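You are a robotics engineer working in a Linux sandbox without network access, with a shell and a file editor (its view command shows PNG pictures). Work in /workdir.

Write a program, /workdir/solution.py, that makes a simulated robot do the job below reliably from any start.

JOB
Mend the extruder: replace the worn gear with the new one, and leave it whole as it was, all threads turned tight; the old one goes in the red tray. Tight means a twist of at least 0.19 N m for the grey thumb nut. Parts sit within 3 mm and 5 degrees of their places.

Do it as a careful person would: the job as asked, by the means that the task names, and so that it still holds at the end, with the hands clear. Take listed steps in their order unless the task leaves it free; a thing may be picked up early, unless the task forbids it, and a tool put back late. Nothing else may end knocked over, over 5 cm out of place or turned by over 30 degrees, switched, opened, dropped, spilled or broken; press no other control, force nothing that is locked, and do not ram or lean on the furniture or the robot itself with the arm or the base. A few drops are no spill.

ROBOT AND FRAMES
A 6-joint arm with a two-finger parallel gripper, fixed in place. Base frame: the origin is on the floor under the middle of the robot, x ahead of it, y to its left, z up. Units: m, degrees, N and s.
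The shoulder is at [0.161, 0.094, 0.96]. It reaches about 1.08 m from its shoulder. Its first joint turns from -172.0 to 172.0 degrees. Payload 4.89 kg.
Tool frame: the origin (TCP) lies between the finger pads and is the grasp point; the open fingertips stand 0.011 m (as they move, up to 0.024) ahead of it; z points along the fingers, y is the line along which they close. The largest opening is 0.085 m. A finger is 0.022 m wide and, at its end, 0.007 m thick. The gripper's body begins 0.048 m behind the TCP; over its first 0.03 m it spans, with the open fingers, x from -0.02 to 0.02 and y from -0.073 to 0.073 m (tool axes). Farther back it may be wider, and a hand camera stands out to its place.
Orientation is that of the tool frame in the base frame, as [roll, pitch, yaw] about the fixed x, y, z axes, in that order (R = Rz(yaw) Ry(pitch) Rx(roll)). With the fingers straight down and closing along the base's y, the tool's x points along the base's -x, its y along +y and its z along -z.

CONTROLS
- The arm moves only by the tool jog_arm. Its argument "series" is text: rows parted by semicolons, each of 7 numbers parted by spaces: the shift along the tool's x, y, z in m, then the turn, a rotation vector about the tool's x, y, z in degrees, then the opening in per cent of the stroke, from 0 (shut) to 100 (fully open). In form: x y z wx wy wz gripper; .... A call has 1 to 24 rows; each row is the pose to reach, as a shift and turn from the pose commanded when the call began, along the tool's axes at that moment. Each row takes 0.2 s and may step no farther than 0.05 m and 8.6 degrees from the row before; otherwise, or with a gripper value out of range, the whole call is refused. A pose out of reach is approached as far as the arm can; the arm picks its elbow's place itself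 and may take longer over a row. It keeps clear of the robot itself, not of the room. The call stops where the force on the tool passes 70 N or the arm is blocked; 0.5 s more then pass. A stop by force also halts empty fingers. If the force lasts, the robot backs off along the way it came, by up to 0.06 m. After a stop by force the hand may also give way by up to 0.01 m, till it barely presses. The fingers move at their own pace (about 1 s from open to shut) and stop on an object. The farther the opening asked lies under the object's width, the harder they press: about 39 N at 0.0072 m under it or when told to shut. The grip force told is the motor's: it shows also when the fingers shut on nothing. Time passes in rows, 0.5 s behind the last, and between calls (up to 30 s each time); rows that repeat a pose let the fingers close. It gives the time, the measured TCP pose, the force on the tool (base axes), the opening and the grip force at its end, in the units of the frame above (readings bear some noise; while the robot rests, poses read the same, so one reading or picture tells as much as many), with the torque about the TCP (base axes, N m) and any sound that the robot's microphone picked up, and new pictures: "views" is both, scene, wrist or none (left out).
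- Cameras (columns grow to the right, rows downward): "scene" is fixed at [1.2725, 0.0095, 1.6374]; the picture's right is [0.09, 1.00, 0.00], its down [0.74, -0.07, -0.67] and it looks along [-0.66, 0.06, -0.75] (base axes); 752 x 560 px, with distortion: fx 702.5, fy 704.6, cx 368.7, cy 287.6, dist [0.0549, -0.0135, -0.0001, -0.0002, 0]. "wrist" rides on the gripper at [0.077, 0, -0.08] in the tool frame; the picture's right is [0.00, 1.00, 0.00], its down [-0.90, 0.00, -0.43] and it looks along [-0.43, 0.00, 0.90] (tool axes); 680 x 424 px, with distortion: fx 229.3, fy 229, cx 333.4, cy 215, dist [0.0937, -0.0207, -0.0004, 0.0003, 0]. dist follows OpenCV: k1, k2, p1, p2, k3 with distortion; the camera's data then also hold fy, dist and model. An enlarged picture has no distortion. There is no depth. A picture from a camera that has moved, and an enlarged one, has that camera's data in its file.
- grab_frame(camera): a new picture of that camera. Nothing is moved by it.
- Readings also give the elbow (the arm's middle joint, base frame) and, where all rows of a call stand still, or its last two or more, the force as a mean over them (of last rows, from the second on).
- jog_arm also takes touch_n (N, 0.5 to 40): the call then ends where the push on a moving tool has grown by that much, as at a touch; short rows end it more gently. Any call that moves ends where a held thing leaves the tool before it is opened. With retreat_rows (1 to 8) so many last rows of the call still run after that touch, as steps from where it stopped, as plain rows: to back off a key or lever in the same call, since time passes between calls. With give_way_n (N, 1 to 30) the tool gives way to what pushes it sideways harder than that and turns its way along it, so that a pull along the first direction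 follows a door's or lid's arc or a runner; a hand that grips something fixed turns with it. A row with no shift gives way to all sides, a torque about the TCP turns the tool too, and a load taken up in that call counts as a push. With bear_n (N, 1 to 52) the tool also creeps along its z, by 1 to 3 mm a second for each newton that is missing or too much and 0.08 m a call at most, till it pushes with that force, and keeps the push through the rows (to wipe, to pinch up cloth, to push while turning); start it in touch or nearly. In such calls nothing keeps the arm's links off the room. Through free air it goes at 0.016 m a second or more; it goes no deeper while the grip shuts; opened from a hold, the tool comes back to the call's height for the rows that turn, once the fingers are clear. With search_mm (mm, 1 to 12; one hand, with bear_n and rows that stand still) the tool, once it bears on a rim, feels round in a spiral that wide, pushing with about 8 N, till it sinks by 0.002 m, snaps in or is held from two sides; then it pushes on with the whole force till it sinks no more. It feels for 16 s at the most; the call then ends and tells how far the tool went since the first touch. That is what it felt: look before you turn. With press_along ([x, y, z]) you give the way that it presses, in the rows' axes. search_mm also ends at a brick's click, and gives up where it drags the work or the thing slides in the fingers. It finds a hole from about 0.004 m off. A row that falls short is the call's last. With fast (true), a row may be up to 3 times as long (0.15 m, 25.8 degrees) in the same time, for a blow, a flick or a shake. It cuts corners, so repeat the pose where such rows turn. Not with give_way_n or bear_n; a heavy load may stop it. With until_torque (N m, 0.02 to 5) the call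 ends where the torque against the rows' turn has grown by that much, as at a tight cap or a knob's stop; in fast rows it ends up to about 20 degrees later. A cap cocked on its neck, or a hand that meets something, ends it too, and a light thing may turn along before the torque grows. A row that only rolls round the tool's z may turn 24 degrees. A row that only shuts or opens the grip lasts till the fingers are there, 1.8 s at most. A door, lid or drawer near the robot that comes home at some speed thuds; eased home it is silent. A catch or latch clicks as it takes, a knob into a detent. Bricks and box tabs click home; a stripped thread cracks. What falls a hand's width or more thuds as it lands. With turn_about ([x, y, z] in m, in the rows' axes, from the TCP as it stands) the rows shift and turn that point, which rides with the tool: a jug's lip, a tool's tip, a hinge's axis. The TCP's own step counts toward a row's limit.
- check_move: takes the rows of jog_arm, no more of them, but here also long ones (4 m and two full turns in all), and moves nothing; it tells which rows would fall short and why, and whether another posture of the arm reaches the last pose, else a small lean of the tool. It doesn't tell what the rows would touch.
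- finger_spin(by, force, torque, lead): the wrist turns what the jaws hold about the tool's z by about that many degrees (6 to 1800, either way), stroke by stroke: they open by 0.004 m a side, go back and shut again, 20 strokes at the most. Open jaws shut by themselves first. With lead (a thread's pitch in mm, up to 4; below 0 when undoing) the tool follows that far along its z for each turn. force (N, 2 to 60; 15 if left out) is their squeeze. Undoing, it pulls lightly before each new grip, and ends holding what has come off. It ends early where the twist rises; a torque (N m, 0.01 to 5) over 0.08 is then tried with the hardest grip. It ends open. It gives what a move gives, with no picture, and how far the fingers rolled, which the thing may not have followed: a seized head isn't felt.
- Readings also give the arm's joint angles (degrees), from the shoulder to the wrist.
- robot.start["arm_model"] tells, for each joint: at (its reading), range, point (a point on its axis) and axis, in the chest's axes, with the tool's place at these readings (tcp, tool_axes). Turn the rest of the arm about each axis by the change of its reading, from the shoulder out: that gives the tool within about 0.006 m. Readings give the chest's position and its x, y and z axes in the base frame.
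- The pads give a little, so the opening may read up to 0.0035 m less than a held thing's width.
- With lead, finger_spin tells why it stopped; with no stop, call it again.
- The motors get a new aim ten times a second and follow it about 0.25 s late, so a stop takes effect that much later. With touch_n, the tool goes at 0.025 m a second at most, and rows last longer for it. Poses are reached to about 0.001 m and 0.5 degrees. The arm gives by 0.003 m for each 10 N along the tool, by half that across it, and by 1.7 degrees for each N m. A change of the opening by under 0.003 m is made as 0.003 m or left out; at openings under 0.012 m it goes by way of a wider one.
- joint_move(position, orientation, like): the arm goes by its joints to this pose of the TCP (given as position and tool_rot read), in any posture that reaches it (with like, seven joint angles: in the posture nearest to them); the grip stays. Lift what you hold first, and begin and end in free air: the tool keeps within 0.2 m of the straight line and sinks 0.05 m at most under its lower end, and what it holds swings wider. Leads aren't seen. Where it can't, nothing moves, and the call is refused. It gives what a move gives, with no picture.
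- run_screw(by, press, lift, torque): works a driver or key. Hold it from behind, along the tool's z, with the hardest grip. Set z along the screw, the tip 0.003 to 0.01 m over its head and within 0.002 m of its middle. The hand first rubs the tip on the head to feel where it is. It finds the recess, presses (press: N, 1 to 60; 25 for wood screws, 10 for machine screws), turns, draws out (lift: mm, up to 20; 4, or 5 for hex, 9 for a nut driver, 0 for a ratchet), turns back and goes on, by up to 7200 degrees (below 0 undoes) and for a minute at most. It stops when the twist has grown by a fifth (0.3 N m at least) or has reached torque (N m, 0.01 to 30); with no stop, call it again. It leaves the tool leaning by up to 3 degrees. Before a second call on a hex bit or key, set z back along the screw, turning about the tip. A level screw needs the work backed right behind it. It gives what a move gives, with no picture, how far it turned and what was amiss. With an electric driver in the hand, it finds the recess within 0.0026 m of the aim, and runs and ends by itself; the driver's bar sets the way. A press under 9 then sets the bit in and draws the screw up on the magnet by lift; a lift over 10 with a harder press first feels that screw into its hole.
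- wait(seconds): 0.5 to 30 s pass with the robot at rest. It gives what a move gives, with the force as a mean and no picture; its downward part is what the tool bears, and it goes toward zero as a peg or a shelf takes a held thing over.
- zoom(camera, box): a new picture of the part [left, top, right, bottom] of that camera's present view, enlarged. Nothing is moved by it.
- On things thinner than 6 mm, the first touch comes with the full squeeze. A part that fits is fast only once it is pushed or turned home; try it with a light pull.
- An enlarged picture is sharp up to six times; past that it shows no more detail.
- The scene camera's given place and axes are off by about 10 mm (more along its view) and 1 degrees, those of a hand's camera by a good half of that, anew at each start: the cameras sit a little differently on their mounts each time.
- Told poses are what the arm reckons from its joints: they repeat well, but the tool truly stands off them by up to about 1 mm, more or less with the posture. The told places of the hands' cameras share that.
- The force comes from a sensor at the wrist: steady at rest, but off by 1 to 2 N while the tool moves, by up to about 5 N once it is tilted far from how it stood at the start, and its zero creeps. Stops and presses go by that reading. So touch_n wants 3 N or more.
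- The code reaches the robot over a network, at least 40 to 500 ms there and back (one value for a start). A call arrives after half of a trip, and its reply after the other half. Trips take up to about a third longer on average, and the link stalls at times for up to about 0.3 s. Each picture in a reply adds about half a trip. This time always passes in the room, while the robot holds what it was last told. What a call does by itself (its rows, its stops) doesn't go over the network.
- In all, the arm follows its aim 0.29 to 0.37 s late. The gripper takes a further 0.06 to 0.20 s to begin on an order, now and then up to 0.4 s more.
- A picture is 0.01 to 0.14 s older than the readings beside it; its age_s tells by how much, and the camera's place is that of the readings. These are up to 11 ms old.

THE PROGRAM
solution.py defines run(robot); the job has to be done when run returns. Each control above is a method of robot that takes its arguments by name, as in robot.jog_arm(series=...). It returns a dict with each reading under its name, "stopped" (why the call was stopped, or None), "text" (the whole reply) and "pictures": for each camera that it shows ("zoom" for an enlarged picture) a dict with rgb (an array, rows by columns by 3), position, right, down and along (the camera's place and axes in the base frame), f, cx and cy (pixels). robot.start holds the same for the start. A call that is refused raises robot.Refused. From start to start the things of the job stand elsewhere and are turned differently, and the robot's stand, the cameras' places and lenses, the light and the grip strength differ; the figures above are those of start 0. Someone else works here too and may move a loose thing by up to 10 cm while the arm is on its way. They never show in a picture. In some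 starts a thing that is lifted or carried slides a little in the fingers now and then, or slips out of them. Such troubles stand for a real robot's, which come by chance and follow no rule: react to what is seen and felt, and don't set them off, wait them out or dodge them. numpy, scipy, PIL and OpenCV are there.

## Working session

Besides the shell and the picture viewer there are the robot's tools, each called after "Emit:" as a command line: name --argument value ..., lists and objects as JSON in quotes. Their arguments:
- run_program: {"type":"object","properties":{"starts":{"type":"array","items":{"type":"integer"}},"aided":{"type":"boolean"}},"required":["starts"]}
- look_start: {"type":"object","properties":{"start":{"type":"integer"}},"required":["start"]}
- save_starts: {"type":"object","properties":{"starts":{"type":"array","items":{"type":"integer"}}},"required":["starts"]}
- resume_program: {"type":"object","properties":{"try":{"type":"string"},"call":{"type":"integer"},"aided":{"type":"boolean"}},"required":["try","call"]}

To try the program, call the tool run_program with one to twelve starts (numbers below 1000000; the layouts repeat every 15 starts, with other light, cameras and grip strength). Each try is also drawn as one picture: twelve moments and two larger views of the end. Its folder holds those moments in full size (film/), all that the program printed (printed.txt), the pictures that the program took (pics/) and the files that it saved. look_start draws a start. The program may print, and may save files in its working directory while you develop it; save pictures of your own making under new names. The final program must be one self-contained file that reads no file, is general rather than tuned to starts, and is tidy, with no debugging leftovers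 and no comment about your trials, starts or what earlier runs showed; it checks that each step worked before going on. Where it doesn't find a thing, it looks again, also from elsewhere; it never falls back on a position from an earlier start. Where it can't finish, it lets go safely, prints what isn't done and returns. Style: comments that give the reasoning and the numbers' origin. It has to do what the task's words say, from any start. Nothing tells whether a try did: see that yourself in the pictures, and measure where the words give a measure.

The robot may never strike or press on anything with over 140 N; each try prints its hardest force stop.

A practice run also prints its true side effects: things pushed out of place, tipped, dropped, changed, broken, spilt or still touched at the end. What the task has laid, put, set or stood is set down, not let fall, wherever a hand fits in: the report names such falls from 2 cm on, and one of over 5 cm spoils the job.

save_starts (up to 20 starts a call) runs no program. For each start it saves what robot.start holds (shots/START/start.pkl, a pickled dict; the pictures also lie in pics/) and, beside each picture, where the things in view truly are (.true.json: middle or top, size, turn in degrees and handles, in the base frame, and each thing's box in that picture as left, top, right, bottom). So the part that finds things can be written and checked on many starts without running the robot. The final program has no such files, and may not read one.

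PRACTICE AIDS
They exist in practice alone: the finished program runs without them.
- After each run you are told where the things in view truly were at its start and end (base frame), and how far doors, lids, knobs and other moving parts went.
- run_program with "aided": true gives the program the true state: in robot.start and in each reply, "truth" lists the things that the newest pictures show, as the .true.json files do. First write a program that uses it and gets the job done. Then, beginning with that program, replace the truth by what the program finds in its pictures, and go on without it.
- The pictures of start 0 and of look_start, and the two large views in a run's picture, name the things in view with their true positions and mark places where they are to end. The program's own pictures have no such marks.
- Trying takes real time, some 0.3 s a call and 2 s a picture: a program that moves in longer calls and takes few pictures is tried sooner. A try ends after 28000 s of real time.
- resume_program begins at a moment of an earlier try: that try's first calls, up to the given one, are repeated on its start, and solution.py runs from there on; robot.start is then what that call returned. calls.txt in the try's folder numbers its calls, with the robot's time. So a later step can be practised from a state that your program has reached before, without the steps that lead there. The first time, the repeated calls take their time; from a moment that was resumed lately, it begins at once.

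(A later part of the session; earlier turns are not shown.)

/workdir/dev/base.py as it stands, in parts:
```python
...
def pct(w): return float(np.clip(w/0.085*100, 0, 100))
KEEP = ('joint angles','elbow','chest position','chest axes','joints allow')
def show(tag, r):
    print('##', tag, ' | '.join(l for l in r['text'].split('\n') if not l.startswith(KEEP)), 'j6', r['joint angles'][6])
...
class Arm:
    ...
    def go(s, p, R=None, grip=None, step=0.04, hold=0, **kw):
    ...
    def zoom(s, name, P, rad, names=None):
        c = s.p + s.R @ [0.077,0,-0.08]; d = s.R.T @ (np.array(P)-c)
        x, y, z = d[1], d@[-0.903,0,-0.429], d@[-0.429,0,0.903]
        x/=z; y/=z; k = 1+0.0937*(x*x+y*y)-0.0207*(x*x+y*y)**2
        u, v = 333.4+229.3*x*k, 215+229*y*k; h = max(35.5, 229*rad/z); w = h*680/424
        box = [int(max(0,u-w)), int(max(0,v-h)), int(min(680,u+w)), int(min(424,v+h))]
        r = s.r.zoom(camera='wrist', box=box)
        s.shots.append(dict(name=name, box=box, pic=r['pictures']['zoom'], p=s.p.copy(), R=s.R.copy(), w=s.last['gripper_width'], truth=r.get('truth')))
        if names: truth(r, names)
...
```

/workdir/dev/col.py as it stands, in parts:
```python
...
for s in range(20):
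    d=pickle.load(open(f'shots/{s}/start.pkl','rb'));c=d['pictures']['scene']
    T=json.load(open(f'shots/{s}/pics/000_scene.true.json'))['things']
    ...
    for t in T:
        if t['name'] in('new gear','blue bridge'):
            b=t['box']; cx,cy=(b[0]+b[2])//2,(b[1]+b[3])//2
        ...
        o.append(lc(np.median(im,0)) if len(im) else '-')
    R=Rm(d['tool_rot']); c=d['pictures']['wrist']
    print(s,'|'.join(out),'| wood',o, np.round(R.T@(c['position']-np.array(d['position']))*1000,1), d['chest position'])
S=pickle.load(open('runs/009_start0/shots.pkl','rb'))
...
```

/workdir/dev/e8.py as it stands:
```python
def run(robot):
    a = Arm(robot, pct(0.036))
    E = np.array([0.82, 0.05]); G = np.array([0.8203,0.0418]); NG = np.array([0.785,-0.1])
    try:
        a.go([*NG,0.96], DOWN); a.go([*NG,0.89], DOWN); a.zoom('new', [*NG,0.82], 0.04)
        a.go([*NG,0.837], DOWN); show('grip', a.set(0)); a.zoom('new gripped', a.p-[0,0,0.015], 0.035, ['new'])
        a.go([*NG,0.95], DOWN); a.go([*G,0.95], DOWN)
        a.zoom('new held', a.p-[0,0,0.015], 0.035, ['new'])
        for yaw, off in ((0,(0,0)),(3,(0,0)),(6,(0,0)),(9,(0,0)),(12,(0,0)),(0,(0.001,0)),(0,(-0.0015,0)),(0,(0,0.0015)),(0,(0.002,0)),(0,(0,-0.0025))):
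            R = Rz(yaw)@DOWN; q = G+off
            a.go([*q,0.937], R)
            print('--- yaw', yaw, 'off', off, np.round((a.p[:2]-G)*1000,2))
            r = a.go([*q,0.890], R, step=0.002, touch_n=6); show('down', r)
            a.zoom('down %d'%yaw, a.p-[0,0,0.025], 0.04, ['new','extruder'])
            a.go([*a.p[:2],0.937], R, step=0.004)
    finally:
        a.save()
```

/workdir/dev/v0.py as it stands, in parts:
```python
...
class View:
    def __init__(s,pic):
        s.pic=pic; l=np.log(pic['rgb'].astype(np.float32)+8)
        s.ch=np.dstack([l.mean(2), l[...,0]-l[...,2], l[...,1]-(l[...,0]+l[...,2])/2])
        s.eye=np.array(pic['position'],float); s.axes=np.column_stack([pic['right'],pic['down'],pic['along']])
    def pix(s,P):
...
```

View /workdir/pics/a.png

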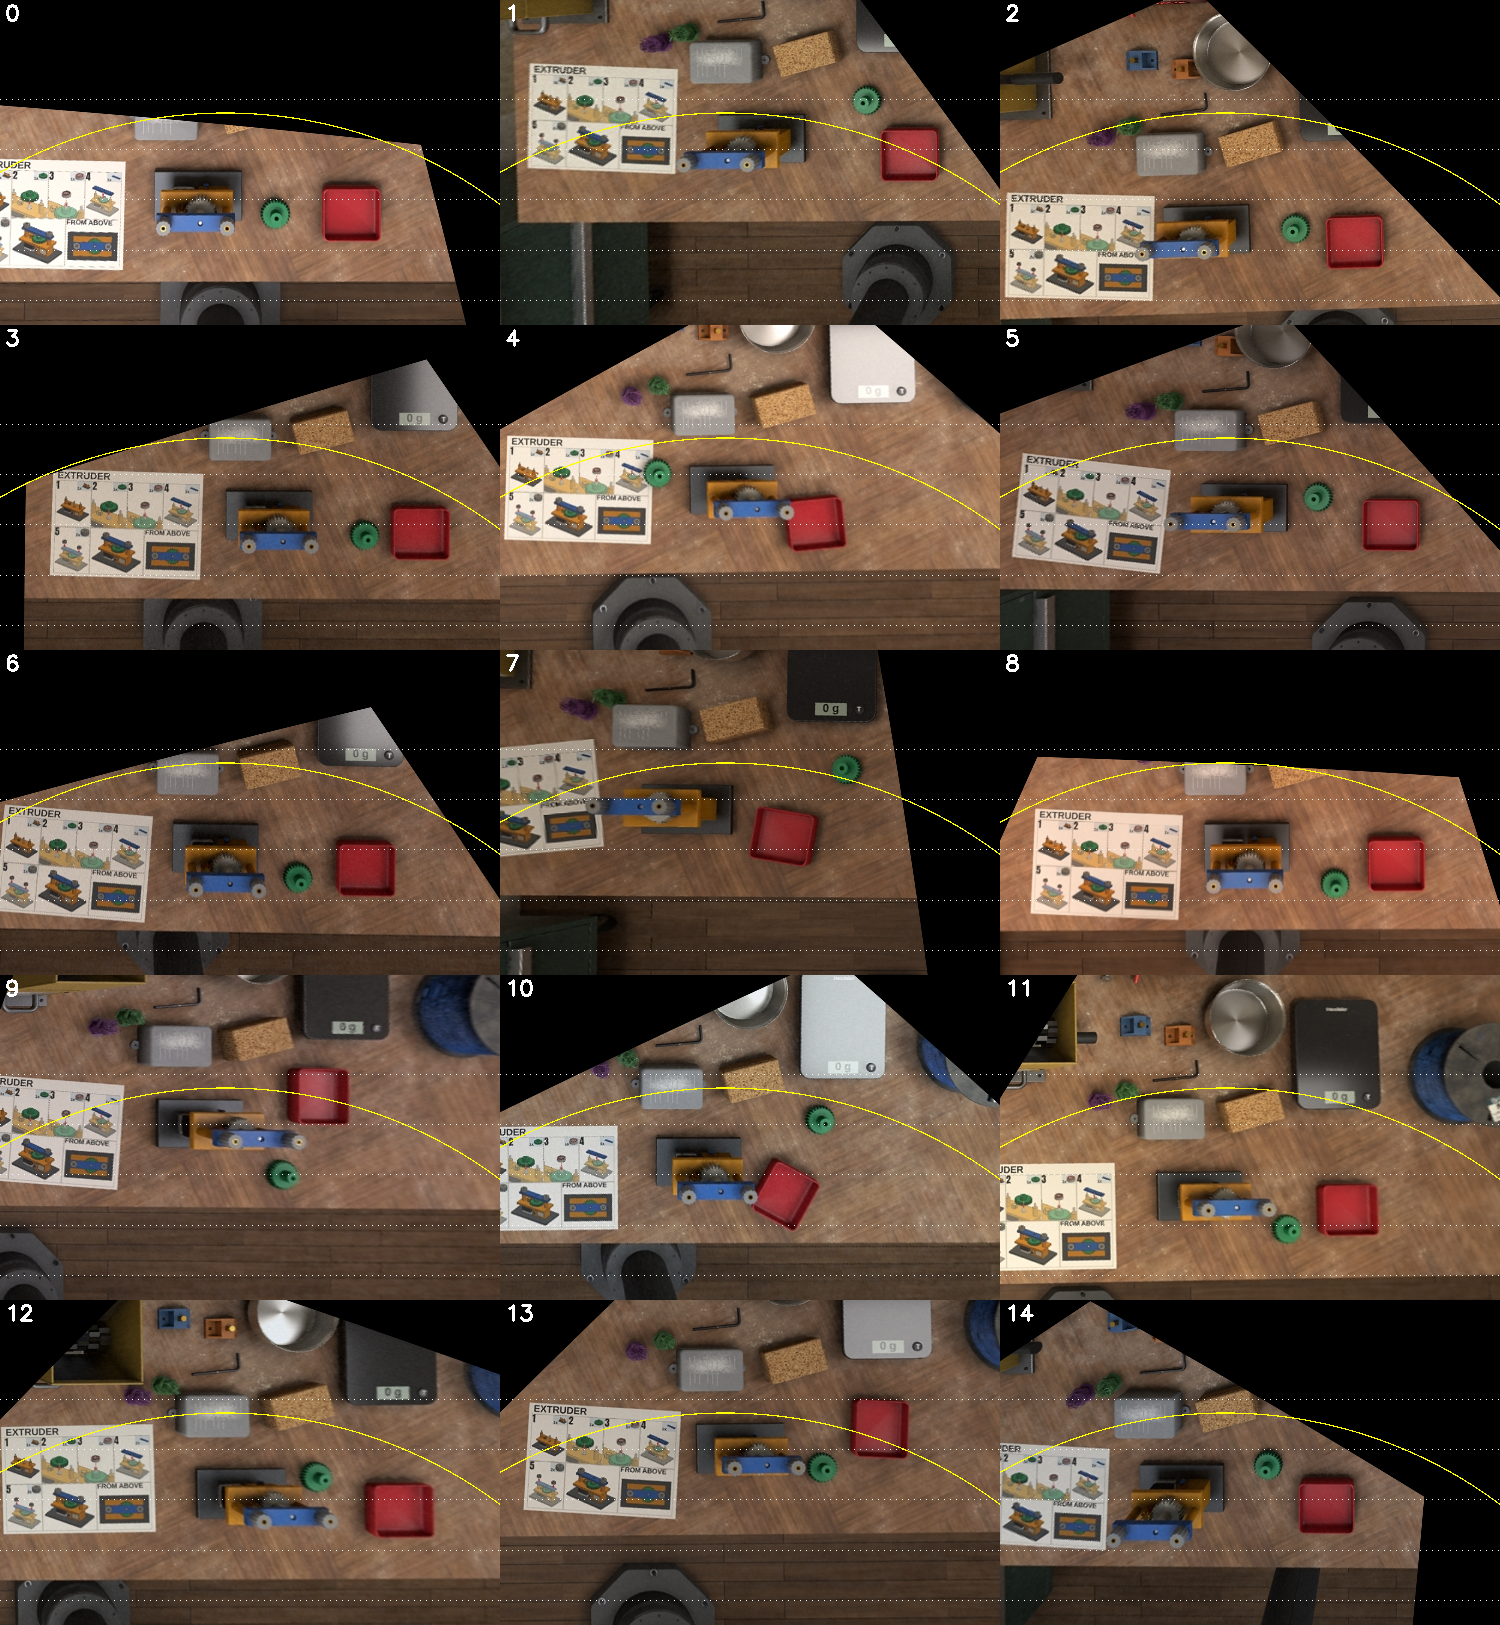

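```bash
mkdir -p /workdir/dev && cd /workdir && cat > dev/main.py <<'E'
"""Mend the extruder: swap its worn gear for the new one.

The thumb nuts, the bridge and the ball bearing come off and wait on the bench,
the worn gear goes into the red tray, and the stack is built up again round the
new gear. Every part is found with the wrist camera just before it is needed.

Lengths are in m and angles in degrees. A pose is [x, y, z, yaw] in the base
frame, with z at the underside of the thing.
"""
import itertools
from dataclasses import dataclass
from typing import Callable

import cv2
import numpy as np
from scipy.ndimage import gaussian_filter1d
from scipy.optimize import least_squares
from scipy.spatial.transform import Rotation

UP = np.array([0.0, 0.0, 1.0])

BENCH_GUESS = 0.80   # usual bench height; only aims the first looks, then it is measured
TRAVEL = 0.16
STUD = 0.054
SHAFT = 0.008
PITCH = 0.001
TIGHT = 0.32


class Mishap(Exception):
    """A step went wrong, but it can be tried again."""


class GiveUp(Exception):
    """The job cannot be finished."""


def spin(yaw):
    return Rotation.from_euler('z', yaw, degrees=True).as_matrix()


def wrap(angle, period=360.0):
    return (angle + period / 2) % period - period / 2


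def world(pose, points):
    """Base-frame places of points given in the frame of a pose."""
    return pose[:3] + np.asarray(points, float) @ spin(pose[3]).T


def local(pose, points):
    """Places in the frame of a pose of points given in the base frame."""
    return (np.asarray(points, float) - pose[:3]) @ spin(pose[3])


# --------------------------------------------------------------------- colours

class Tones:
    """Logarithmic colour, in which shade and exposure leave the two hue axes alone."""

    def __init__(self, rgb):
        r, g, b = np.moveaxis(np.log(rgb + 8.0), -1, 0)   # the 8 keeps grain out of the dark tones
        self.light = (r + g + b) / 3
        self.warm = r - b              # bridge -0.8, grey 0, wood 0.5, deck 1.6; a cast adds 0.1
        self.lime = g - (r + b) / 2    # seal and tray -0.7, wood 0, new gear 0.5


def blue(t):
    return (t.warm < -0.3) & (t.lime < 0.15)


def green(t):
    return (t.lime > 0.2) & (t.warm < 0.3)


def red(t):
    return (t.lime < -0.22) & (t.warm > 0.4)


def orange(t):
    return (t.warm > 0.95) & (t.lime > 0.12)


def brass(t):
    return (t.warm > 0.4) & (t.lime > 0.03)


def grey(t):
    return (abs(t.warm) < 0.3) & (abs(t.lime) < 0.14)


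def other_than(colour):
    return lambda t: ~colour(t)


# ---------------------------------------------------------------------- shapes

def ring(inner, outer):
    return lambda u, v: (np.hypot(u, v) >= inner) & (np.hypot(u, v) < outer)


def bars(u0, u1, v0, v1):
    """A rectangle together with its mirror images in both axes."""
    return lambda u, v: (abs(u) >= u0) & (abs(u) < u1) & (abs(v) >= v0) & (abs(v) < v1)


def circle(radius, height):
    """Outline (points and outward normals) of a circle on a top face."""
    angles = np.linspace(0, 2 * np.pi, 48, endpoint=False)
    normals = np.column_stack([np.cos(angles), np.sin(angles), 0 * angles])
    return lambda eye: (radius * normals + height * UP, normals)


def slab(half, low, high):
    """Outline of a block; a side that faces the eye ends at its lower edge, the others at the top."""
    def outline(eye):
        points, normals = [], []
        for axis, sign in itertools.product((0, 1), (1, -1)):
            normal, along = sign * np.eye(3)[axis], np.eye(3)[1 - axis]
            middle = half[axis] * normal + (low if eye @ normal > half[axis] else high) * UP
            for s in np.linspace(-1, 1, 24) * (half[1 - axis] - 0.003):
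                points.append(middle + s * along)
                normals.append(normal)
        return np.array(points), np.array(normals)
    return outline


@dataclass
class Shape:
    """How a thing looks from above."""
    face: float                # height of the face that is looked at
    span: float                # radius that holds all the patches
    patches: list              # (region, colour) pairs: the coarse search
    outline: Callable = None   # edges for the fine fit
    edge: Callable = None      # tells that edge by the tones just inside and outside
    oblong: bool = False


NUT = Shape(0.014, 0.013, [(ring(0.0033, 0.0045), brass), (ring(0.0055, 0.011), grey)],
            circle(0.00475, 0.014), lambda i, o: (i.warm > o.warm + 0.25) & (o.warm < 0.4))
BEARING = Shape(0.007, 0.012, [(ring(0.0066, 0.0085), red), (ring(0, 0.0055), other_than(red)),
                               (ring(0.0097, 0.011), other_than(red))],
                circle(0.009, 0.007), lambda i, o: i.lime < o.lime - 0.2)
NEW_GEAR = Shape(0.011, 0.04, [(ring(0.008, 0.025), green), (ring(0.033, 0.04), other_than(green))],
                 circle(0.0042, 0.022), lambda i, o: i.light < o.light - 0.12)
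WORN_GEAR = Shape(0.011, 0.04, [(ring(0.008, 0.024), grey), (ring(0.033, 0.04), other_than(grey))],
                  circle(0.0042, 0.022), lambda i, o: i.light < o.light - 0.12)
BRIDGE = Shape(0.008, 0.085, [(bars(0, 0.038, 0.005, 0.012), blue),
                              (bars(0.04, 0.066, 0.005, 0.011), lambda t: blue(t) | grey(t)),
                              (bars(0, 0.066, 0.02, 0.026), other_than(blue)),
                              (bars(0.073, 0.08, 0, 0.014), other_than(blue))],
               slab((0.068, 0.014), 0, 0.008), lambda i, o: blue(i) & ~blue(o), oblong=True)
DECK = Shape(0.057, 0.085, [(bars(0.035, 0.063, 0.018, 0.028), orange),
                            (bars(0, 0.063, 0.034, 0.042), other_than(orange)),
                            (bars(0.069, 0.077, 0.012, 0.028), other_than(orange))],
             slab((0.065, 0.03), 0.052, 0.056), lambda i, o: orange(i) & ~orange(o) & ~blue(o),
             oblong=True)
TRAY = Shape(0.016, 0.088, [(ring(0.036, 0.048), red), (ring(0.076, 0.088), other_than(red))])


# ---------------------------------------------------------------------- seeing

def camera_axes(picture):
    return np.column_stack([picture['right'], picture['down'], picture['along']])


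def project(lens, eye, axes, points):
    """Pixels of base-frame points, by OpenCV's lens model."""
    ray = (np.asarray(points, float) - eye) @ axes
    depth = np.maximum(ray[..., 2], 1e-3)
    x, y = ray[..., 0] / depth, ray[..., 1] / depth
    k1, k2, p1, p2, _ = lens.get('dist', (0, 0, 0, 0, 0))
    r2 = np.minimum(x * x + y * y, 4.0)   # beyond the picture's corners the polynomial would fold back
    gain = 1 + k1 * r2 + k2 * r2 * r2
    x, y = (x * gain + 2 * p1 * x * y + p2 * (r2 + 2 * x * x),
            y * gain + 2 * p2 * x * y + p1 * (r2 + 2 * y * y))
    return np.stack([lens['f'] * x + lens['cx'], lens.get('fy', lens['f']) * y + lens['cy']], -1)


class View:
    """A picture, and the place and axes of the camera that took it."""

    def __init__(self, picture, eye=None, axes=None):
        self.picture = picture
        self.rgb = cv2.GaussianBlur(picture['rgb'].astype(np.float32), (0, 0), 0.6)
        self.eye = np.array(picture['position'], float) if eye is None else eye
        self.axes = camera_axes(picture) if axes is None else axes

    def sample(self, points):
        """Colours at a 2-D array of points; NaN outside the picture."""
        pixels = project(self.picture, self.eye, self.axes, points).astype(np.float32)
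        return cv2.remap(self.rgb, pixels[..., 0], pixels[..., 1], cv2.INTER_LINEAR,
                         borderValue=(np.nan,) * 3)

    def plan(self, centre, half, cell):
        """The level square round centre as a grid of points and their colours."""
        steps = np.arange(-half, half, cell)
        u, v = np.meshgrid(steps, steps, indexing='ij')
        points = centre + np.stack([u, v, 0 * u], -1)
        return points, self.sample(points)

    def search(self, shape, near, radius):
        """Best match of the shape's patches within radius of near: its pose and a score up to 1."""
        cell = shape.span / 32
        points, rgb = self.plan(near[:3] + shape.face * UP, radius + shape.span, cell)
        tones = Tones(rgb)
        masks = [colour(tones).astype(np.float32) for _, colour in shape.patches]
        allowed = np.linalg.norm(points[..., :2] - near[:2], axis=-1) <= radius
        x, y = np.meshgrid(*[np.arange(-32, 33) * cell] * 2, indexing='ij')
        best, best_score = None, -1.0
        for yaw in np.arange(-90, 90, 5) if shape.oblong else [0]:
            u, v, _ = np.moveaxis(np.stack([x, y, 0 * x], -1) @ spin(yaw), -1, 0)
            kernels = [region(u, v).astype(np.float32) for region, _ in shape.patches]
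            shares = [cv2.filter2D(m, -1, k / k.sum()) for m, k in zip(masks, kernels)]
            # Every patch has to fit; the blur picks the middle of a flat top.
            score = np.prod(shares, axis=0) * allowed
            peak = np.unravel_index(cv2.GaussianBlur(score, (0, 0), 1.5).argmax(), score.shape)
            if score[peak] > best_score:
                best, best_score = np.r_[points[peak][:2], near[2], yaw], float(score[peak])
        return best, best_score

    def edges(self, shape, points, normals, reach, pixel):
        """How far along each normal the shape's edge lies; NaN where it doesn't show."""
        steps = np.arange(-reach - 3 * pixel, reach + 3 * pixel, pixel / 2)
        rgb = self.sample(points[:, None] + steps[:, None] * normals[:, None])
        slope = np.linalg.norm(gaussian_filter1d(rgb, 2.0, axis=1, order=1), axis=2)
        before, here, after = slope[:, 4:-6], slope[:, 5:-5], slope[:, 6:-4]
        fits = shape.edge(Tones(rgb[:, :-10]), Tones(rgb[:, 10:])) & (here >= before) & (here > after)
        pick = np.arange(len(points)), np.where(fits, here, 0).argmax(axis=1)
        before, here, after = before[pick], here[pick], after[pick]
        vertex = (before - after) / (2 * (before + after - 2 * here) - 1e-9)
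        return np.where(fits[pick], steps[pick[1] + 5] + vertex * pixel / 2, np.nan)

    def trace(self, shape, pose, reach):
        """Fit the shape's outline to the edges near pose. None if too little of it shows."""
        pose = np.array(pose, float)
        pixel = np.linalg.norm(self.eye - pose[:3] - shape.face * UP) / self.picture['f']
        for reach in (reach, reach / 2, 0.001):
            points, normals = shape.outline(local(pose, self.eye))
            # The third unknown is an oblong's turn, or the error of a circle's radius.
            third = np.cross(points, normals)[:, 2] / 0.05 if shape.oblong else np.ones(len(points))
            normals = normals @ spin(pose[3]).T
            gaps = self.edges(shape, world(pose, points), normals, reach, pixel)
            seen = np.isfinite(gaps)
            if seen.sum() < 12:
                return None
            model, gaps = np.column_stack([normals[:, :2], third])[seen], gaps[seen]
            weights = np.ones(len(gaps))
            for scale in np.geomspace(reach, max(0.6 * pixel, 0.00015), 12):
                step = np.linalg.lstsq(model * weights[:, None], gaps * weights, rcond=None)[0]
                weights = 1 / (1 + ((gaps - model @ step) / scale) ** 2)
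            pose[:2] += step[:2]
            pose[3] += np.degrees(step[2] / 0.05) if shape.oblong else 0
        # Each unknown has to rest on several well-fitting edge points.
        good = model[weights > 0.4]
        self.quality = (len(good), round(float(np.linalg.eigvalsh(good.T @ good)[0]), 1), round(float(step[2]) * 1000, 2))
        return pose if len(good) >= 24 and np.linalg.eigvalsh(good.T @ good)[0] > 3 else None

    def find(self, shape, near, radius):
        """Search, then fit. None if the thing isn't there."""
        pose, score = self.search(shape, near, radius)
        self.score = score
        if score < 0.4:
            return None
        return self.trace(shape, pose, shape.span / 10 + 0.001) if shape.outline else pose

    def facing(self, bridge):
        """The bridge's pose with its yaw pointing to the side of the off-centre shaft hole."""
        spots = [[u, v, BRIDGE.face] for u in (-0.002, 0, 0.002) for v in (-0.002, 0, 0.002)]
        rgb = self.sample(np.array([world(bridge, np.add(spots, [u, 0, 0])) for u in (SHAFT, -SHAFT, 0)]))
        ahead, behind = np.linalg.norm(rgb[:2] - rgb[2].mean(axis=0), axis=2).mean(axis=1)
        return np.r_[bridge[:3], wrap(bridge[3] + (180 if behind > ahead else 0))]


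class WristCamera:
    """Takes the pictures, and knows how the camera really sits on the hand."""

    def __init__(self, robot, arm):
        self.robot, self.arm = robot, arm
        self.lens = robot.start['pictures']['wrist']
        axes = camera_axes(self.lens)
        self.mount_axes = arm.rotation.T @ axes
        self.mount = (np.array(self.lens['position']) - arm.point) @ axes
        self.error = np.zeros(6)   # shift and turn (rad) of the true mount, in the camera's axes

    def placed(self, tcp, axes, error):
        """True place and axes of the camera, from the told TCP and camera axes."""
        return tcp + axes @ (self.mount + error[:3]), axes @ Rotation.from_rotvec(error[3:]).as_matrix()

    def view(self, picture):
        return View(picture, *self.placed(self.arm.point, camera_axes(picture), self.error))

    def whole(self):
        return self.view(self.robot.grab_frame(camera='wrist')['pictures']['wrist'])

    def zoom(self, pose, half_u, half_v=None):
        """An enlarged picture of a level rectangle about a pose."""
        corners = [[u * half_u, v * (half_v or half_u), 0] for u in (-1, 1) for v in (-1, 1)]
        eye, axes = self.placed(self.arm.point, self.arm.rotation @ self.mount_axes, self.error)
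        pixels = project(self.lens, eye, axes, world(pose, corners))
        size = np.array(self.lens['rgb'].shape[1::-1])
        low, high = np.clip(pixels.min(axis=0), 0, size), np.clip(pixels.max(axis=0), 0, size)
        half = size / 2 * np.clip(((high - low) / size).max(), 1 / 6, 1)   # sharp up to six times
        middle = np.clip((low + high) / 2, half, size - half)
        box = [int(v) for v in np.r_[middle - half, middle + half]]
        return self.view(self.robot.zoom(camera='wrist', box=box)['pictures']['zoom'])


# ---------------------------------------------------------------------- moving

def tool_axes(yaw, lean):
    """Fingers down; at yaw 0 they close along y, and lean tips them towards +x."""
    return Rotation.from_euler('yz', [180 - lean, yaw], degrees=True).as_matrix()


def fingertip(width):
    """How far the tips stand ahead of the TCP: they swing on 57.5 mm links, from 11 to 24 mm."""
    return np.sqrt(0.0575 ** 2 - (width / 2 - 0.0055) ** 2) - 0.033


class Arm:
    """Moves in the base frame. Rows count from the commanded pose, so that is kept track of."""

    def __init__(self, robot):
        self.robot = robot
        self.foot = np.add(robot.start['chest position'], robot.start['arm_model']['point'][0])
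        self.opening = 0.085
        self.lean = 0.0
        self.read(robot.start)
        self.anchor()

    def read(self, reply):
        self.point = np.array(reply['position'], float)
        self.rotation = Rotation.from_euler('xyz', reply['tool_rot'], degrees=True).as_matrix()
        self.width = reply['gripper_width']
        self.twist = reply['torque'][2]
        self.joints = reply['joint angles']
        self.stopped = reply['stopped']

    def anchor(self):
        """Take the measured pose for the commanded one."""
        self.aim, self.aim_axes, self.yaw = self.point.copy(), self.rotation.copy(), self.measured_yaw()

    def measured_yaw(self):
        """Yaw counted through the wrist's whole range: about first joint minus last joint."""
        rough = self.joints[0] - self.joints[6]
        return rough + wrap(np.degrees(np.arctan2(-self.rotation[0, 1], self.rotation[1, 1])) - rough)

    def bearing(self, point):
        return np.degrees(np.arctan2(point[1] - self.foot[1], point[0] - self.foot[0]))

    def overreach(self, point):
        """How far a point lies beyond the reach of the upright tool.

        From arm_model: upper arm and forearm span 0.817 (0.805 is used), the wrist adds 0.1
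        outwards and 0.134 sideways, and its axis lies 0.242 over the TCP.
        """
        outwards = 0.1 + np.sqrt(0.805 ** 2 - (point[2] + 0.242 - self.foot[2]) ** 2)
        return np.linalg.norm(point[:2] - self.foot[:2]) - np.hypot(outwards, 0.134)

    def lean_for(self, point, yaw):
        """The lean that brings a far point into reach, by drawing the wrist back."""
        share = max(np.cos(np.radians(yaw - self.bearing(point))), 0.5)
        return np.degrees(np.arcsin(np.clip(self.overreach(point) / (0.242 * share), 0, 0.6)))

    def jog(self, rows, **until):
        percent = np.clip(self.opening / 0.085 * 100, 0, 100)
        series = '; '.join(' '.join(f'{v:.6f}' for v in (*row, percent)) for row in rows)
        self.read(self.robot.jog_arm(series=series, **until))

    def rest(self, rows=1):
        self.jog([np.zeros(6)] * rows)

    def grip(self, opening):
        self.opening = opening
        self.rest(2)

    def line(self, point, yaw, lean, step, **until):
        """Go straight to a pose. Tells whether the arm got there without a stop."""
        goal = np.r_[point, yaw, lean]
        while True:
            start = np.r_[self.aim, self.yaw, self.lean]
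            way = goal - start
            count = int(np.ceil(max(np.linalg.norm(way[:3]) / step, np.hypot(*way[3:]) / 7, 1)))
            poses = [start + way * (i + 1) / count for i in range(min(count, 24))]
            self.jog([np.r_[(p[:3] - self.aim) @ self.aim_axes,
                            Rotation.from_matrix(self.aim_axes.T @ tool_axes(*p[3:])).as_rotvec(degrees=True)]
                      for p in poses], **until)
            reached = poses[-1]
            if self.stopped:   # the commanded pose then lies on the line, as far as the tool got
                share = (self.point - start[:3]) @ way[:3] / max(way[:3] @ way[:3], 1e-12)
                reached = start + way * np.clip(share, 0, 1)
            self.aim, self.yaw, self.lean = reached[:3], reached[3], reached[4]
            self.aim_axes = tool_axes(self.yaw, self.lean)
            if self.stopped and not self.on_aim():
                self.anchor()
            if self.stopped or count <= 24:
                return not self.stopped

    def on_aim(self):
        """Poses are reached to about 1 mm and 0.5 degrees; clearly more means that the count is off."""
        turn = Rotation.from_matrix(self.aim_axes.T @ self.rotation).magnitude()
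        return np.linalg.norm(self.point - self.aim) < 0.002 and np.degrees(turn) < 1.0

    def move(self, point, yaw=None, lean=None):
        """Move through free air, leaning as far as the reach needs unless a lean is given."""
        yaw = self.yaw if yaw is None else yaw
        lean = self.lean_for(point, yaw) if lean is None else lean
        for _ in range(3):
            if not self.line(point, yaw, lean, 0.04):
                raise Mishap(f'the arm stopped ({self.stopped})')
            if self.on_aim():
                return
            self.anchor()
        raise Mishap('the place is out of reach')

    def settle(self, point, yaw, lean):
        """Come to rest over a point to 0.35 mm. The arm ignores tiny steps, so it bobs to correct."""
        self.move(point, yaw, lean)
        for attempt in range(6):
            miss = (self.point - point) * [1, 1, 0]
            if np.linalg.norm(miss) < 0.00035:
                return
            if attempt > 0:
                self.aim = self.aim + 0.6 * miss
            self.move(point + 0.002 * UP * (1 - attempt % 2), yaw, lean)

    def feel(self, height, force, step=0.002):
        """Go straight up or down to a height. Tells whether something was met on the way."""
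        return not self.line(np.r_[self.aim[:2], height], self.yaw, self.lean, step, touch_n=force)

    def roll_room(self):
        """Turn that is left to the wrist, clockwise (negative) and anticlockwise; its stops are at 175."""
        return self.joints[6] - 165, self.joints[6] + 165

    def roll(self, angle, lead=0.0, step=23.5, **until):
        """Turn the upright tool anticlockwise, rising by lead each turn. Gives the angle made."""
        count = int(np.clip(np.ceil(abs(angle) / step), 1, 24))
        angle = np.clip(angle, -count * step, count * step)
        self.jog([np.array([0, 0, -lead / 360, 0, 0, -1]) * angle * (i + 1) / count for i in range(count)],
                 **until)
        if self.stopped:
            angle = self.measured_yaw() - self.yaw
        self.yaw += angle
        self.aim = self.aim + lead * angle / 360 * UP
        self.aim_axes = self.aim_axes @ spin(-angle)
        if 'bear_n' in until:
            self.aim[2] = self.point[2]
        return angle


# --------------------------------------------------------------------- the job

@dataclass(eq=False)
class Part:
    name: str
    shape: Shape
    width: float     # between the jaws
    tips: float      # height of the fingertips over its underside while it is held
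    top: float       # its own height
    along: float     # its seat: place along the extruder,
    seat: float      # height over the bench,
    pin: float       # and height of the tip of the pin that it goes over
    seated: bool = True
    pose: np.ndarray = None   # where it was last seen

    @property
    def opening(self):
        return self.width + 0.014

    @property
    def hold(self):
        """Height of the TCP over its underside while it is held."""
        return self.tips + fingertip(self.width)


HAND = np.array([[x, side * y, z] for side in (-1, 1) for x, y, z in [
    (-0.011, 0.03, 0.022), (0.011, 0.03, 0.022), (-0.02, 0.05, -0.015), (0.02, 0.05, -0.015),
    (-0.02, 0.073, -0.048), (0.02, 0.073, -0.048), (-0.04, 0.03, -0.07), (0.06, 0.03, -0.06),
    (0.06, 0, -0.06), (0.1, 0.03, -0.06), (0.1, 0, -0.06)]])


class Job:
    def __init__(self, robot):
        self.robot = robot
        self.arm = Arm(robot)
        self.camera = WristCamera(robot, self.arm)
        self.bench = BENCH_GUESS
        self.extruder = None   # its pose; the yaw points from its middle to the shaft
        self.tray = None
        self.held = None       # the part in the hand,
        self.grasp = None      # and its pose from the TCP, in a level frame that turns with the tool
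        self.nuts = [Part(f'{name} thumb nut', NUT, 0.0255, 0.002, 0.014, along, 0.095, 0.103)
                     for name, along in (('first', STUD), ('second', -STUD))]
        self.bridge = Part('bridge', BRIDGE, 0.028, 0.001, 0.008, 0, 0.087, 0.103)
        self.bearing = Part('ball bearing', BEARING, 0.022, 0.001, 0.007, SHAFT, 0.080, 0.093)
        self.worn = Part('worn gear', WORN_GEAR, 0.022, 0.013, 0.022, SHAFT, 0.058, 0.093)
        self.new = Part('new gear', NEW_GEAR, 0.022, 0.013, 0.022, SHAFT, 0.058, 0.093, seated=False)

    # ---- getting about

    def rise(self):
        if self.arm.aim[2] < self.bench + TRAVEL - 0.003:
            point = np.r_[self.arm.aim[:2], self.bench + TRAVEL]
            self.arm.move(point, lean=max(self.arm.lean, self.arm.lean_for(point, self.arm.yaw)))

    def hover(self, place, yaw=None, height=TRAVEL, lean=0.0):
        """Go over a place at a height that clears the extruder."""
        self.rise()
        point = np.r_[place[:2], self.bench + height]
        yaw = self.arm.bearing(point) if yaw is None else yaw
        self.arm.move(point, yaw, max(lean, self.arm.lean_for(point, yaw)))

    def work_yaw(self):
        """Jaws closing along the extruder, camera on the robot's side of it."""
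        return wrap(self.extruder[3] + 90, 180)

    def seat_of(self, part):
        return np.r_[world(self.extruder, [part.along, 0, part.seat]), self.extruder[3]]

    def room(self, point, yaw):
        """Gap between the hand in this pose and the box that holds the extruder's upper works."""
        corners = local(self.extruder, point + HAND @ tool_axes(yaw, self.arm.lean_for(point, yaw)).T)
        return (abs(corners) - [0.068, 0.03, 0.11]).max(axis=1).min()

    def yaw_for(self, part, pose):
        """The tool's yaw for a part on the bench: near the arm's own, with the hand clear."""
        point, straight = pose[:3] + part.hold * UP, self.arm.bearing(pose)
        if part.shape.oblong:
            choices = [straight + wrap(pose[3] + flip - straight) for flip in (0, 180)]
            choices = [yaw for yaw in choices if abs(yaw - straight) < 150]
        elif self.arm.overreach(point) > 0:
            choices = straight + np.arange(-30, 31, 15)
        else:
            choices = self.work_yaw() + np.arange(-120, 121, 15)
        return max(choices, key=lambda yaw: min(self.room(point, yaw), 0.012) - 1e-5 * abs(yaw - straight))

    # ---- finding things

    def scene(self):
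        return View(self.robot.grab_frame(camera='scene')['pictures']['scene'])

    def sightings(self, shape, near):
        """Rough places of a thing, likeliest first, from ever more distant looks."""
        yield near
        for shift in ((0, 0), None, (-0.05, -0.2), (-0.05, 0.2), (-0.12, 0)):
            if shift is None:
                view = self.scene()
            else:
                self.hover(self.within_reach(near[:2] + shift), height=0.24)
                view = self.camera.whole()
            pose, score = view.search(shape, near, 0.25 if shape.span < 0.02 else 0.5)
            if score > 0.25:
                yield pose

    def within_reach(self, place, height=0.24):
        """The nearest place over which the upright tool can stand."""
        outwards = place[:2] - self.arm.foot[:2]
        beyond = max(self.arm.overreach(np.r_[place[:2], self.bench + height]), 0)
        return place[:2] - beyond * outwards / np.linalg.norm(outwards)

    def locate(self, name, shape, near):
        """Find a thing on the bench and measure it from above."""
        for guess in self.sightings(shape, near):
            self.hover(self.within_reach(guess, 0.12), height=0.19)
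            radius = 0.035
            view = self.camera.zoom(np.r_[guess[:2], guess[2] + shape.face, 0], radius + shape.span)
            pose = view.find(shape, guess, radius)
            if pose is not None:
                return view.facing(pose) if shape is BRIDGE else pose
        raise GiveUp(f'the {name} is nowhere to be seen')

    def survey(self):
        """Find the extruder, and calibrate the wrist camera on it."""
        start = View(self.robot.start['pictures']['scene'])
        middle = np.r_[self.arm.foot[:2] + [0.75, 0], self.bench + self.bridge.seat, 0]
        near, score = start.search(BRIDGE, middle, 0.5)
        for guess in self.sightings(BRIDGE, near if score > 0.25 else middle):
            self.hover(self.within_reach(guess), 0, height=0.22)
            view = self.camera.zoom(guess, 0.11)
            pose, score = view.search(BRIDGE, guess, 0.08)
            if score > 0.4:
                self.extruder = np.r_[pose[:2], self.bench, pose[3]]
                if self.calibrate():
                    break
        else:
            raise GiveUp('the extruder is nowhere to be seen')
        self.hover(self.extruder, self.work_yaw())
        bridge = self.seat_of(self.bridge)
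        self.extruder[3] = self.camera.zoom(bridge, 0.03).facing(bridge)[3]
        ahead = self.camera.whole()
        near = np.r_[self.extruder[:3], 0]
        self.new.pose, self.tray = [max((view.search(shape, near, 0.5) for view in (start, ahead)),
                                        key=lambda match: match[1])[0] for shape in (NEW_GEAR, TRAY)]

    def calibrate(self):
        """Solve for the camera's mount and the extruder's pose from looks at both nuts."""
        rays = []
        for turn, out, side, height in ((0, 0.02, 0, 0.21), (0, 0.03, 0.05, 0.15), (0, 0, -0.054, 0.135),
                                        (75, 0.02, 0.02, 0.16), (145, 0, 0.03, 0.21), (145, 0.03, -0.04, 0.14),
                                        (-80, 0.03, 0, 0.17), (-150, 0.02, 0, 0.15)):
            yaw = self.arm.bearing(self.extruder) + turn
            place = world(np.r_[self.extruder[:3], yaw], [out, side, 0])
            self.hover(self.within_reach(place, height), yaw, max(height, TRAVEL))
            if height < TRAVEL:
                self.arm.move(np.r_[self.arm.aim[:2], self.bench + height])
            view = self.camera.zoom(self.extruder + [0, 0, 0.109, 0], 0.082, 0.028)
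            for nut in self.nuts:
                pose = view.find(NUT, self.seat_of(nut), 0.02)
                if pose is not None:
                    rays.append((self.arm.point, camera_axes(view.picture), nut,
                                 (pose[:3] + NUT.face * UP - view.eye) @ view.axes))
            if not rays:
                return False
            self.adjust(rays)
        if len(rays) < 10 or self.adjust(rays) > 0.0006:
            return False
        self.arm.opening = 0
        spot = world(self.extruder, [0.025, 0, self.nuts[0].seat + fingertip(0)])
        self.hover(spot, self.work_yaw() + 90)
        self.arm.move(spot + 0.02 * UP)
        if not self.arm.feel(spot[2] - 0.02, 3, step=0.0015):
            return False
        felt = self.arm.point[2] - fingertip(0) - self.nuts[0].seat
        self.rise()
        self.adjust(rays, felt)
        return True

    def adjust(self, rays, felt=None):
        """Least squares over all rays, in units of their 0.25 mm scatter. Gives the rms miss."""
        def misses(x):
            result = []
            for tcp, told_axes, nut, ray in rays:
                eye, axes = self.camera.placed(tcp, told_axes, x[:6])
                top, ray = world(x[6:], [nut.along, 0, nut.seat + NUT.face]), axes @ ray
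                result += list((eye + ray * (top[2] - eye[2]) / ray[2] - top)[:2] / 0.00025)
            return result

        def residuals(x):
            priors = np.r_[x[:3] / 0.006, x[3:6] / np.radians(0.7), (x[9] - self.extruder[3]) / 10]
            height = (x[8] - BENCH_GUESS) / 0.02 if felt is None else (x[8] - felt) / 0.0001
            return np.r_[misses(x), priors, height]

        x = least_squares(residuals, np.r_[self.camera.error, self.extruder], x_scale='jac').x
        self.camera.error, self.extruder, self.bench = x[:6], x[6:], x[8]
        return 0.00025 * np.sqrt(np.mean(np.square(misses(x))))

    def sight_extruder(self, yaw=None, lean=0.0):
        """Measure the extruder anew by its deck: it stands loose and shifts a little under work."""
        for attempt in range(3):
            facing = self.work_yaw() if yaw is None else yaw
            aside = [0, 0.05, 0] if self.held is self.bridge else [0.01, 0, 0]
            self.hover(world(np.r_[self.extruder[:3], facing], aside), facing, lean=lean)
            view = self.camera.zoom(self.extruder + [0, 0, DECK.face, 0], 0.078, 0.043)
            pose = view.trace(DECK, self.extruder, 0.004)
            if pose is not None:
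                self.extruder = pose
                return view
            pose = self.locate('extruder', DECK, self.extruder)
            self.extruder = np.r_[pose[:3], self.extruder[3] + wrap(pose[3] - self.extruder[3], 180)]
        raise GiveUp('the extruder cannot be measured')

    def free_spot(self, part):
        """A pose on bare bench, close to the extruder, with room for the part and the fingers."""
        front = np.r_[self.extruder[:3], self.work_yaw()]
        for shift in ((-0.04, 0, 0), (-0.04, -0.15, 0), (-0.04, 0.15, 0)):
            self.hover(self.within_reach(world(front, shift)), front[3], 0.22)
            cell = 0.002
            points, rgb = self.camera.whole().plan(front[:3], 0.4, cell)
            tones = Tones(cv2.GaussianBlur(rgb, (0, 0), 1.0))
            near = np.linalg.norm(points - front[:3], axis=-1) < 0.2
            woody = near & (abs(tones.warm - 0.55) < 0.3) & (abs(tones.lime) < 0.1)
            light, warm, lime = (np.median(t[woody]) for t in (tones.light, tones.warm, tones.lime))
            bare = ((abs(tones.light - light) < 0.42) & (abs(tones.warm - warm) < 0.22)
                    & (abs(tones.lime - lime) < 0.08))
            self.bare = bare
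            gap = cv2.distanceTransform(bare.astype(np.uint8), cv2.DIST_L2, 5) * cell
            wish = world(front, [-0.1, 0.11 if part.shape.oblong else -0.06, 0])
            cells = np.argwhere(gap[::2, ::2] > 0.032) * 2
            for i, j in sorted(cells, key=lambda c: np.linalg.norm(points[tuple(c)] - wish)):
                pose = np.r_[points[i, j], front[3] - 90 * part.shape.oblong]
                spine = world(pose, [[u, 0, 0] for u in np.linspace(-0.05, 0.05, 7) * part.shape.oblong])
                index = np.round((spine - points[0, 0])[:, :2] / cell).astype(int).clip(0, len(gap) - 1)
                tcp = pose[:3] + part.hold * UP
                if (gap[tuple(index.T)].min() > 0.028 and self.room(tcp, pose[3]) > 0.008
                        and self.arm.overreach(tcp + 0.14 * UP) < 0):
                    return pose
        raise GiveUp('there is no free room on the bench')

    # ---- taking hold

    def close_on(self, part, pose, yaw, lean=0.0):
        """From just over the part, go down round it and shut the jaws."""
        arm = self.arm
        point = pose[:3] + (part.hold + 0.011 * np.sin(np.radians(lean))) * UP
        arm.settle(point + (part.top - part.tips + 0.004) * UP, yaw, lean)
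        if arm.feel(point[2], 4, step=0.004) and arm.point[2] > point[2] + 0.0015:
            raise Mishap('the fingers met something')
        arm.grip(0)
        if abs(arm.width - part.width + 0.0005) > 0.0025:
            raise Mishap('the jaws did not close on it')
        self.held = part
        self.grasp = np.r_[local(np.r_[arm.point, yaw], pose[:3]) * [1, 0, 1], wrap(pose[3] - yaw)]

    def check_hold(self):
        if self.arm.width < self.held.width - 0.006:
            raise Mishap('it slipped out of the fingers')

    def held_pose(self):
        yaw = self.arm.measured_yaw()
        return np.r_[world(np.r_[self.arm.point, yaw], self.grasp[:3]), yaw + self.grasp[3]]

    def tcp_for(self, pose, yaw):
        """Where the TCP has to be for the held part to stand at a pose."""
        return pose[:3] - spin(yaw) @ self.grasp[:3]

    def pick_from_bench(self, part):
        arm = self.arm
        arm.opening = part.opening
        part.pose = self.locate(part.name, part.shape, part.pose)
        yaw = self.yaw_for(part, part.pose)
        over = part.pose[:3] + (part.hold + part.top - part.tips + 0.015) * UP
        lean = arm.lean_for(over, yaw)
        self.hover(over, yaw, lean=lean)
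        arm.move(over + 0.02 * UP, yaw, max(lean, arm.lean_for(over + 0.02 * UP, yaw)))
        pose = self.close_look(part, part.pose, 0.008)
        if pose is None:
            raise Mishap('it is not where it was')
        part.pose = pose
        if part.shape.oblong:
            yaw += wrap(pose[3] - yaw, 180)
        self.close_on(part, pose, yaw, lean)
        self.rise()

    def close_look(self, part, pose, radius):
        """Measure a part that should be within radius of a pose."""
        face = pose + [0, 0, part.top, 0]
        if part.shape.oblong:
            return self.camera.zoom(face, 0.072 + radius, 0.018 + radius).trace(part.shape, pose, radius)
        view = self.camera.zoom(face, 0.012 + radius)
        if part.shape in (NUT, BEARING):
            return view.find(part.shape, pose, radius)
        return view.trace(part.shape, pose, 0.004)

    def pick_from_seat(self, part):
        arm = self.arm
        arm.opening = part.opening
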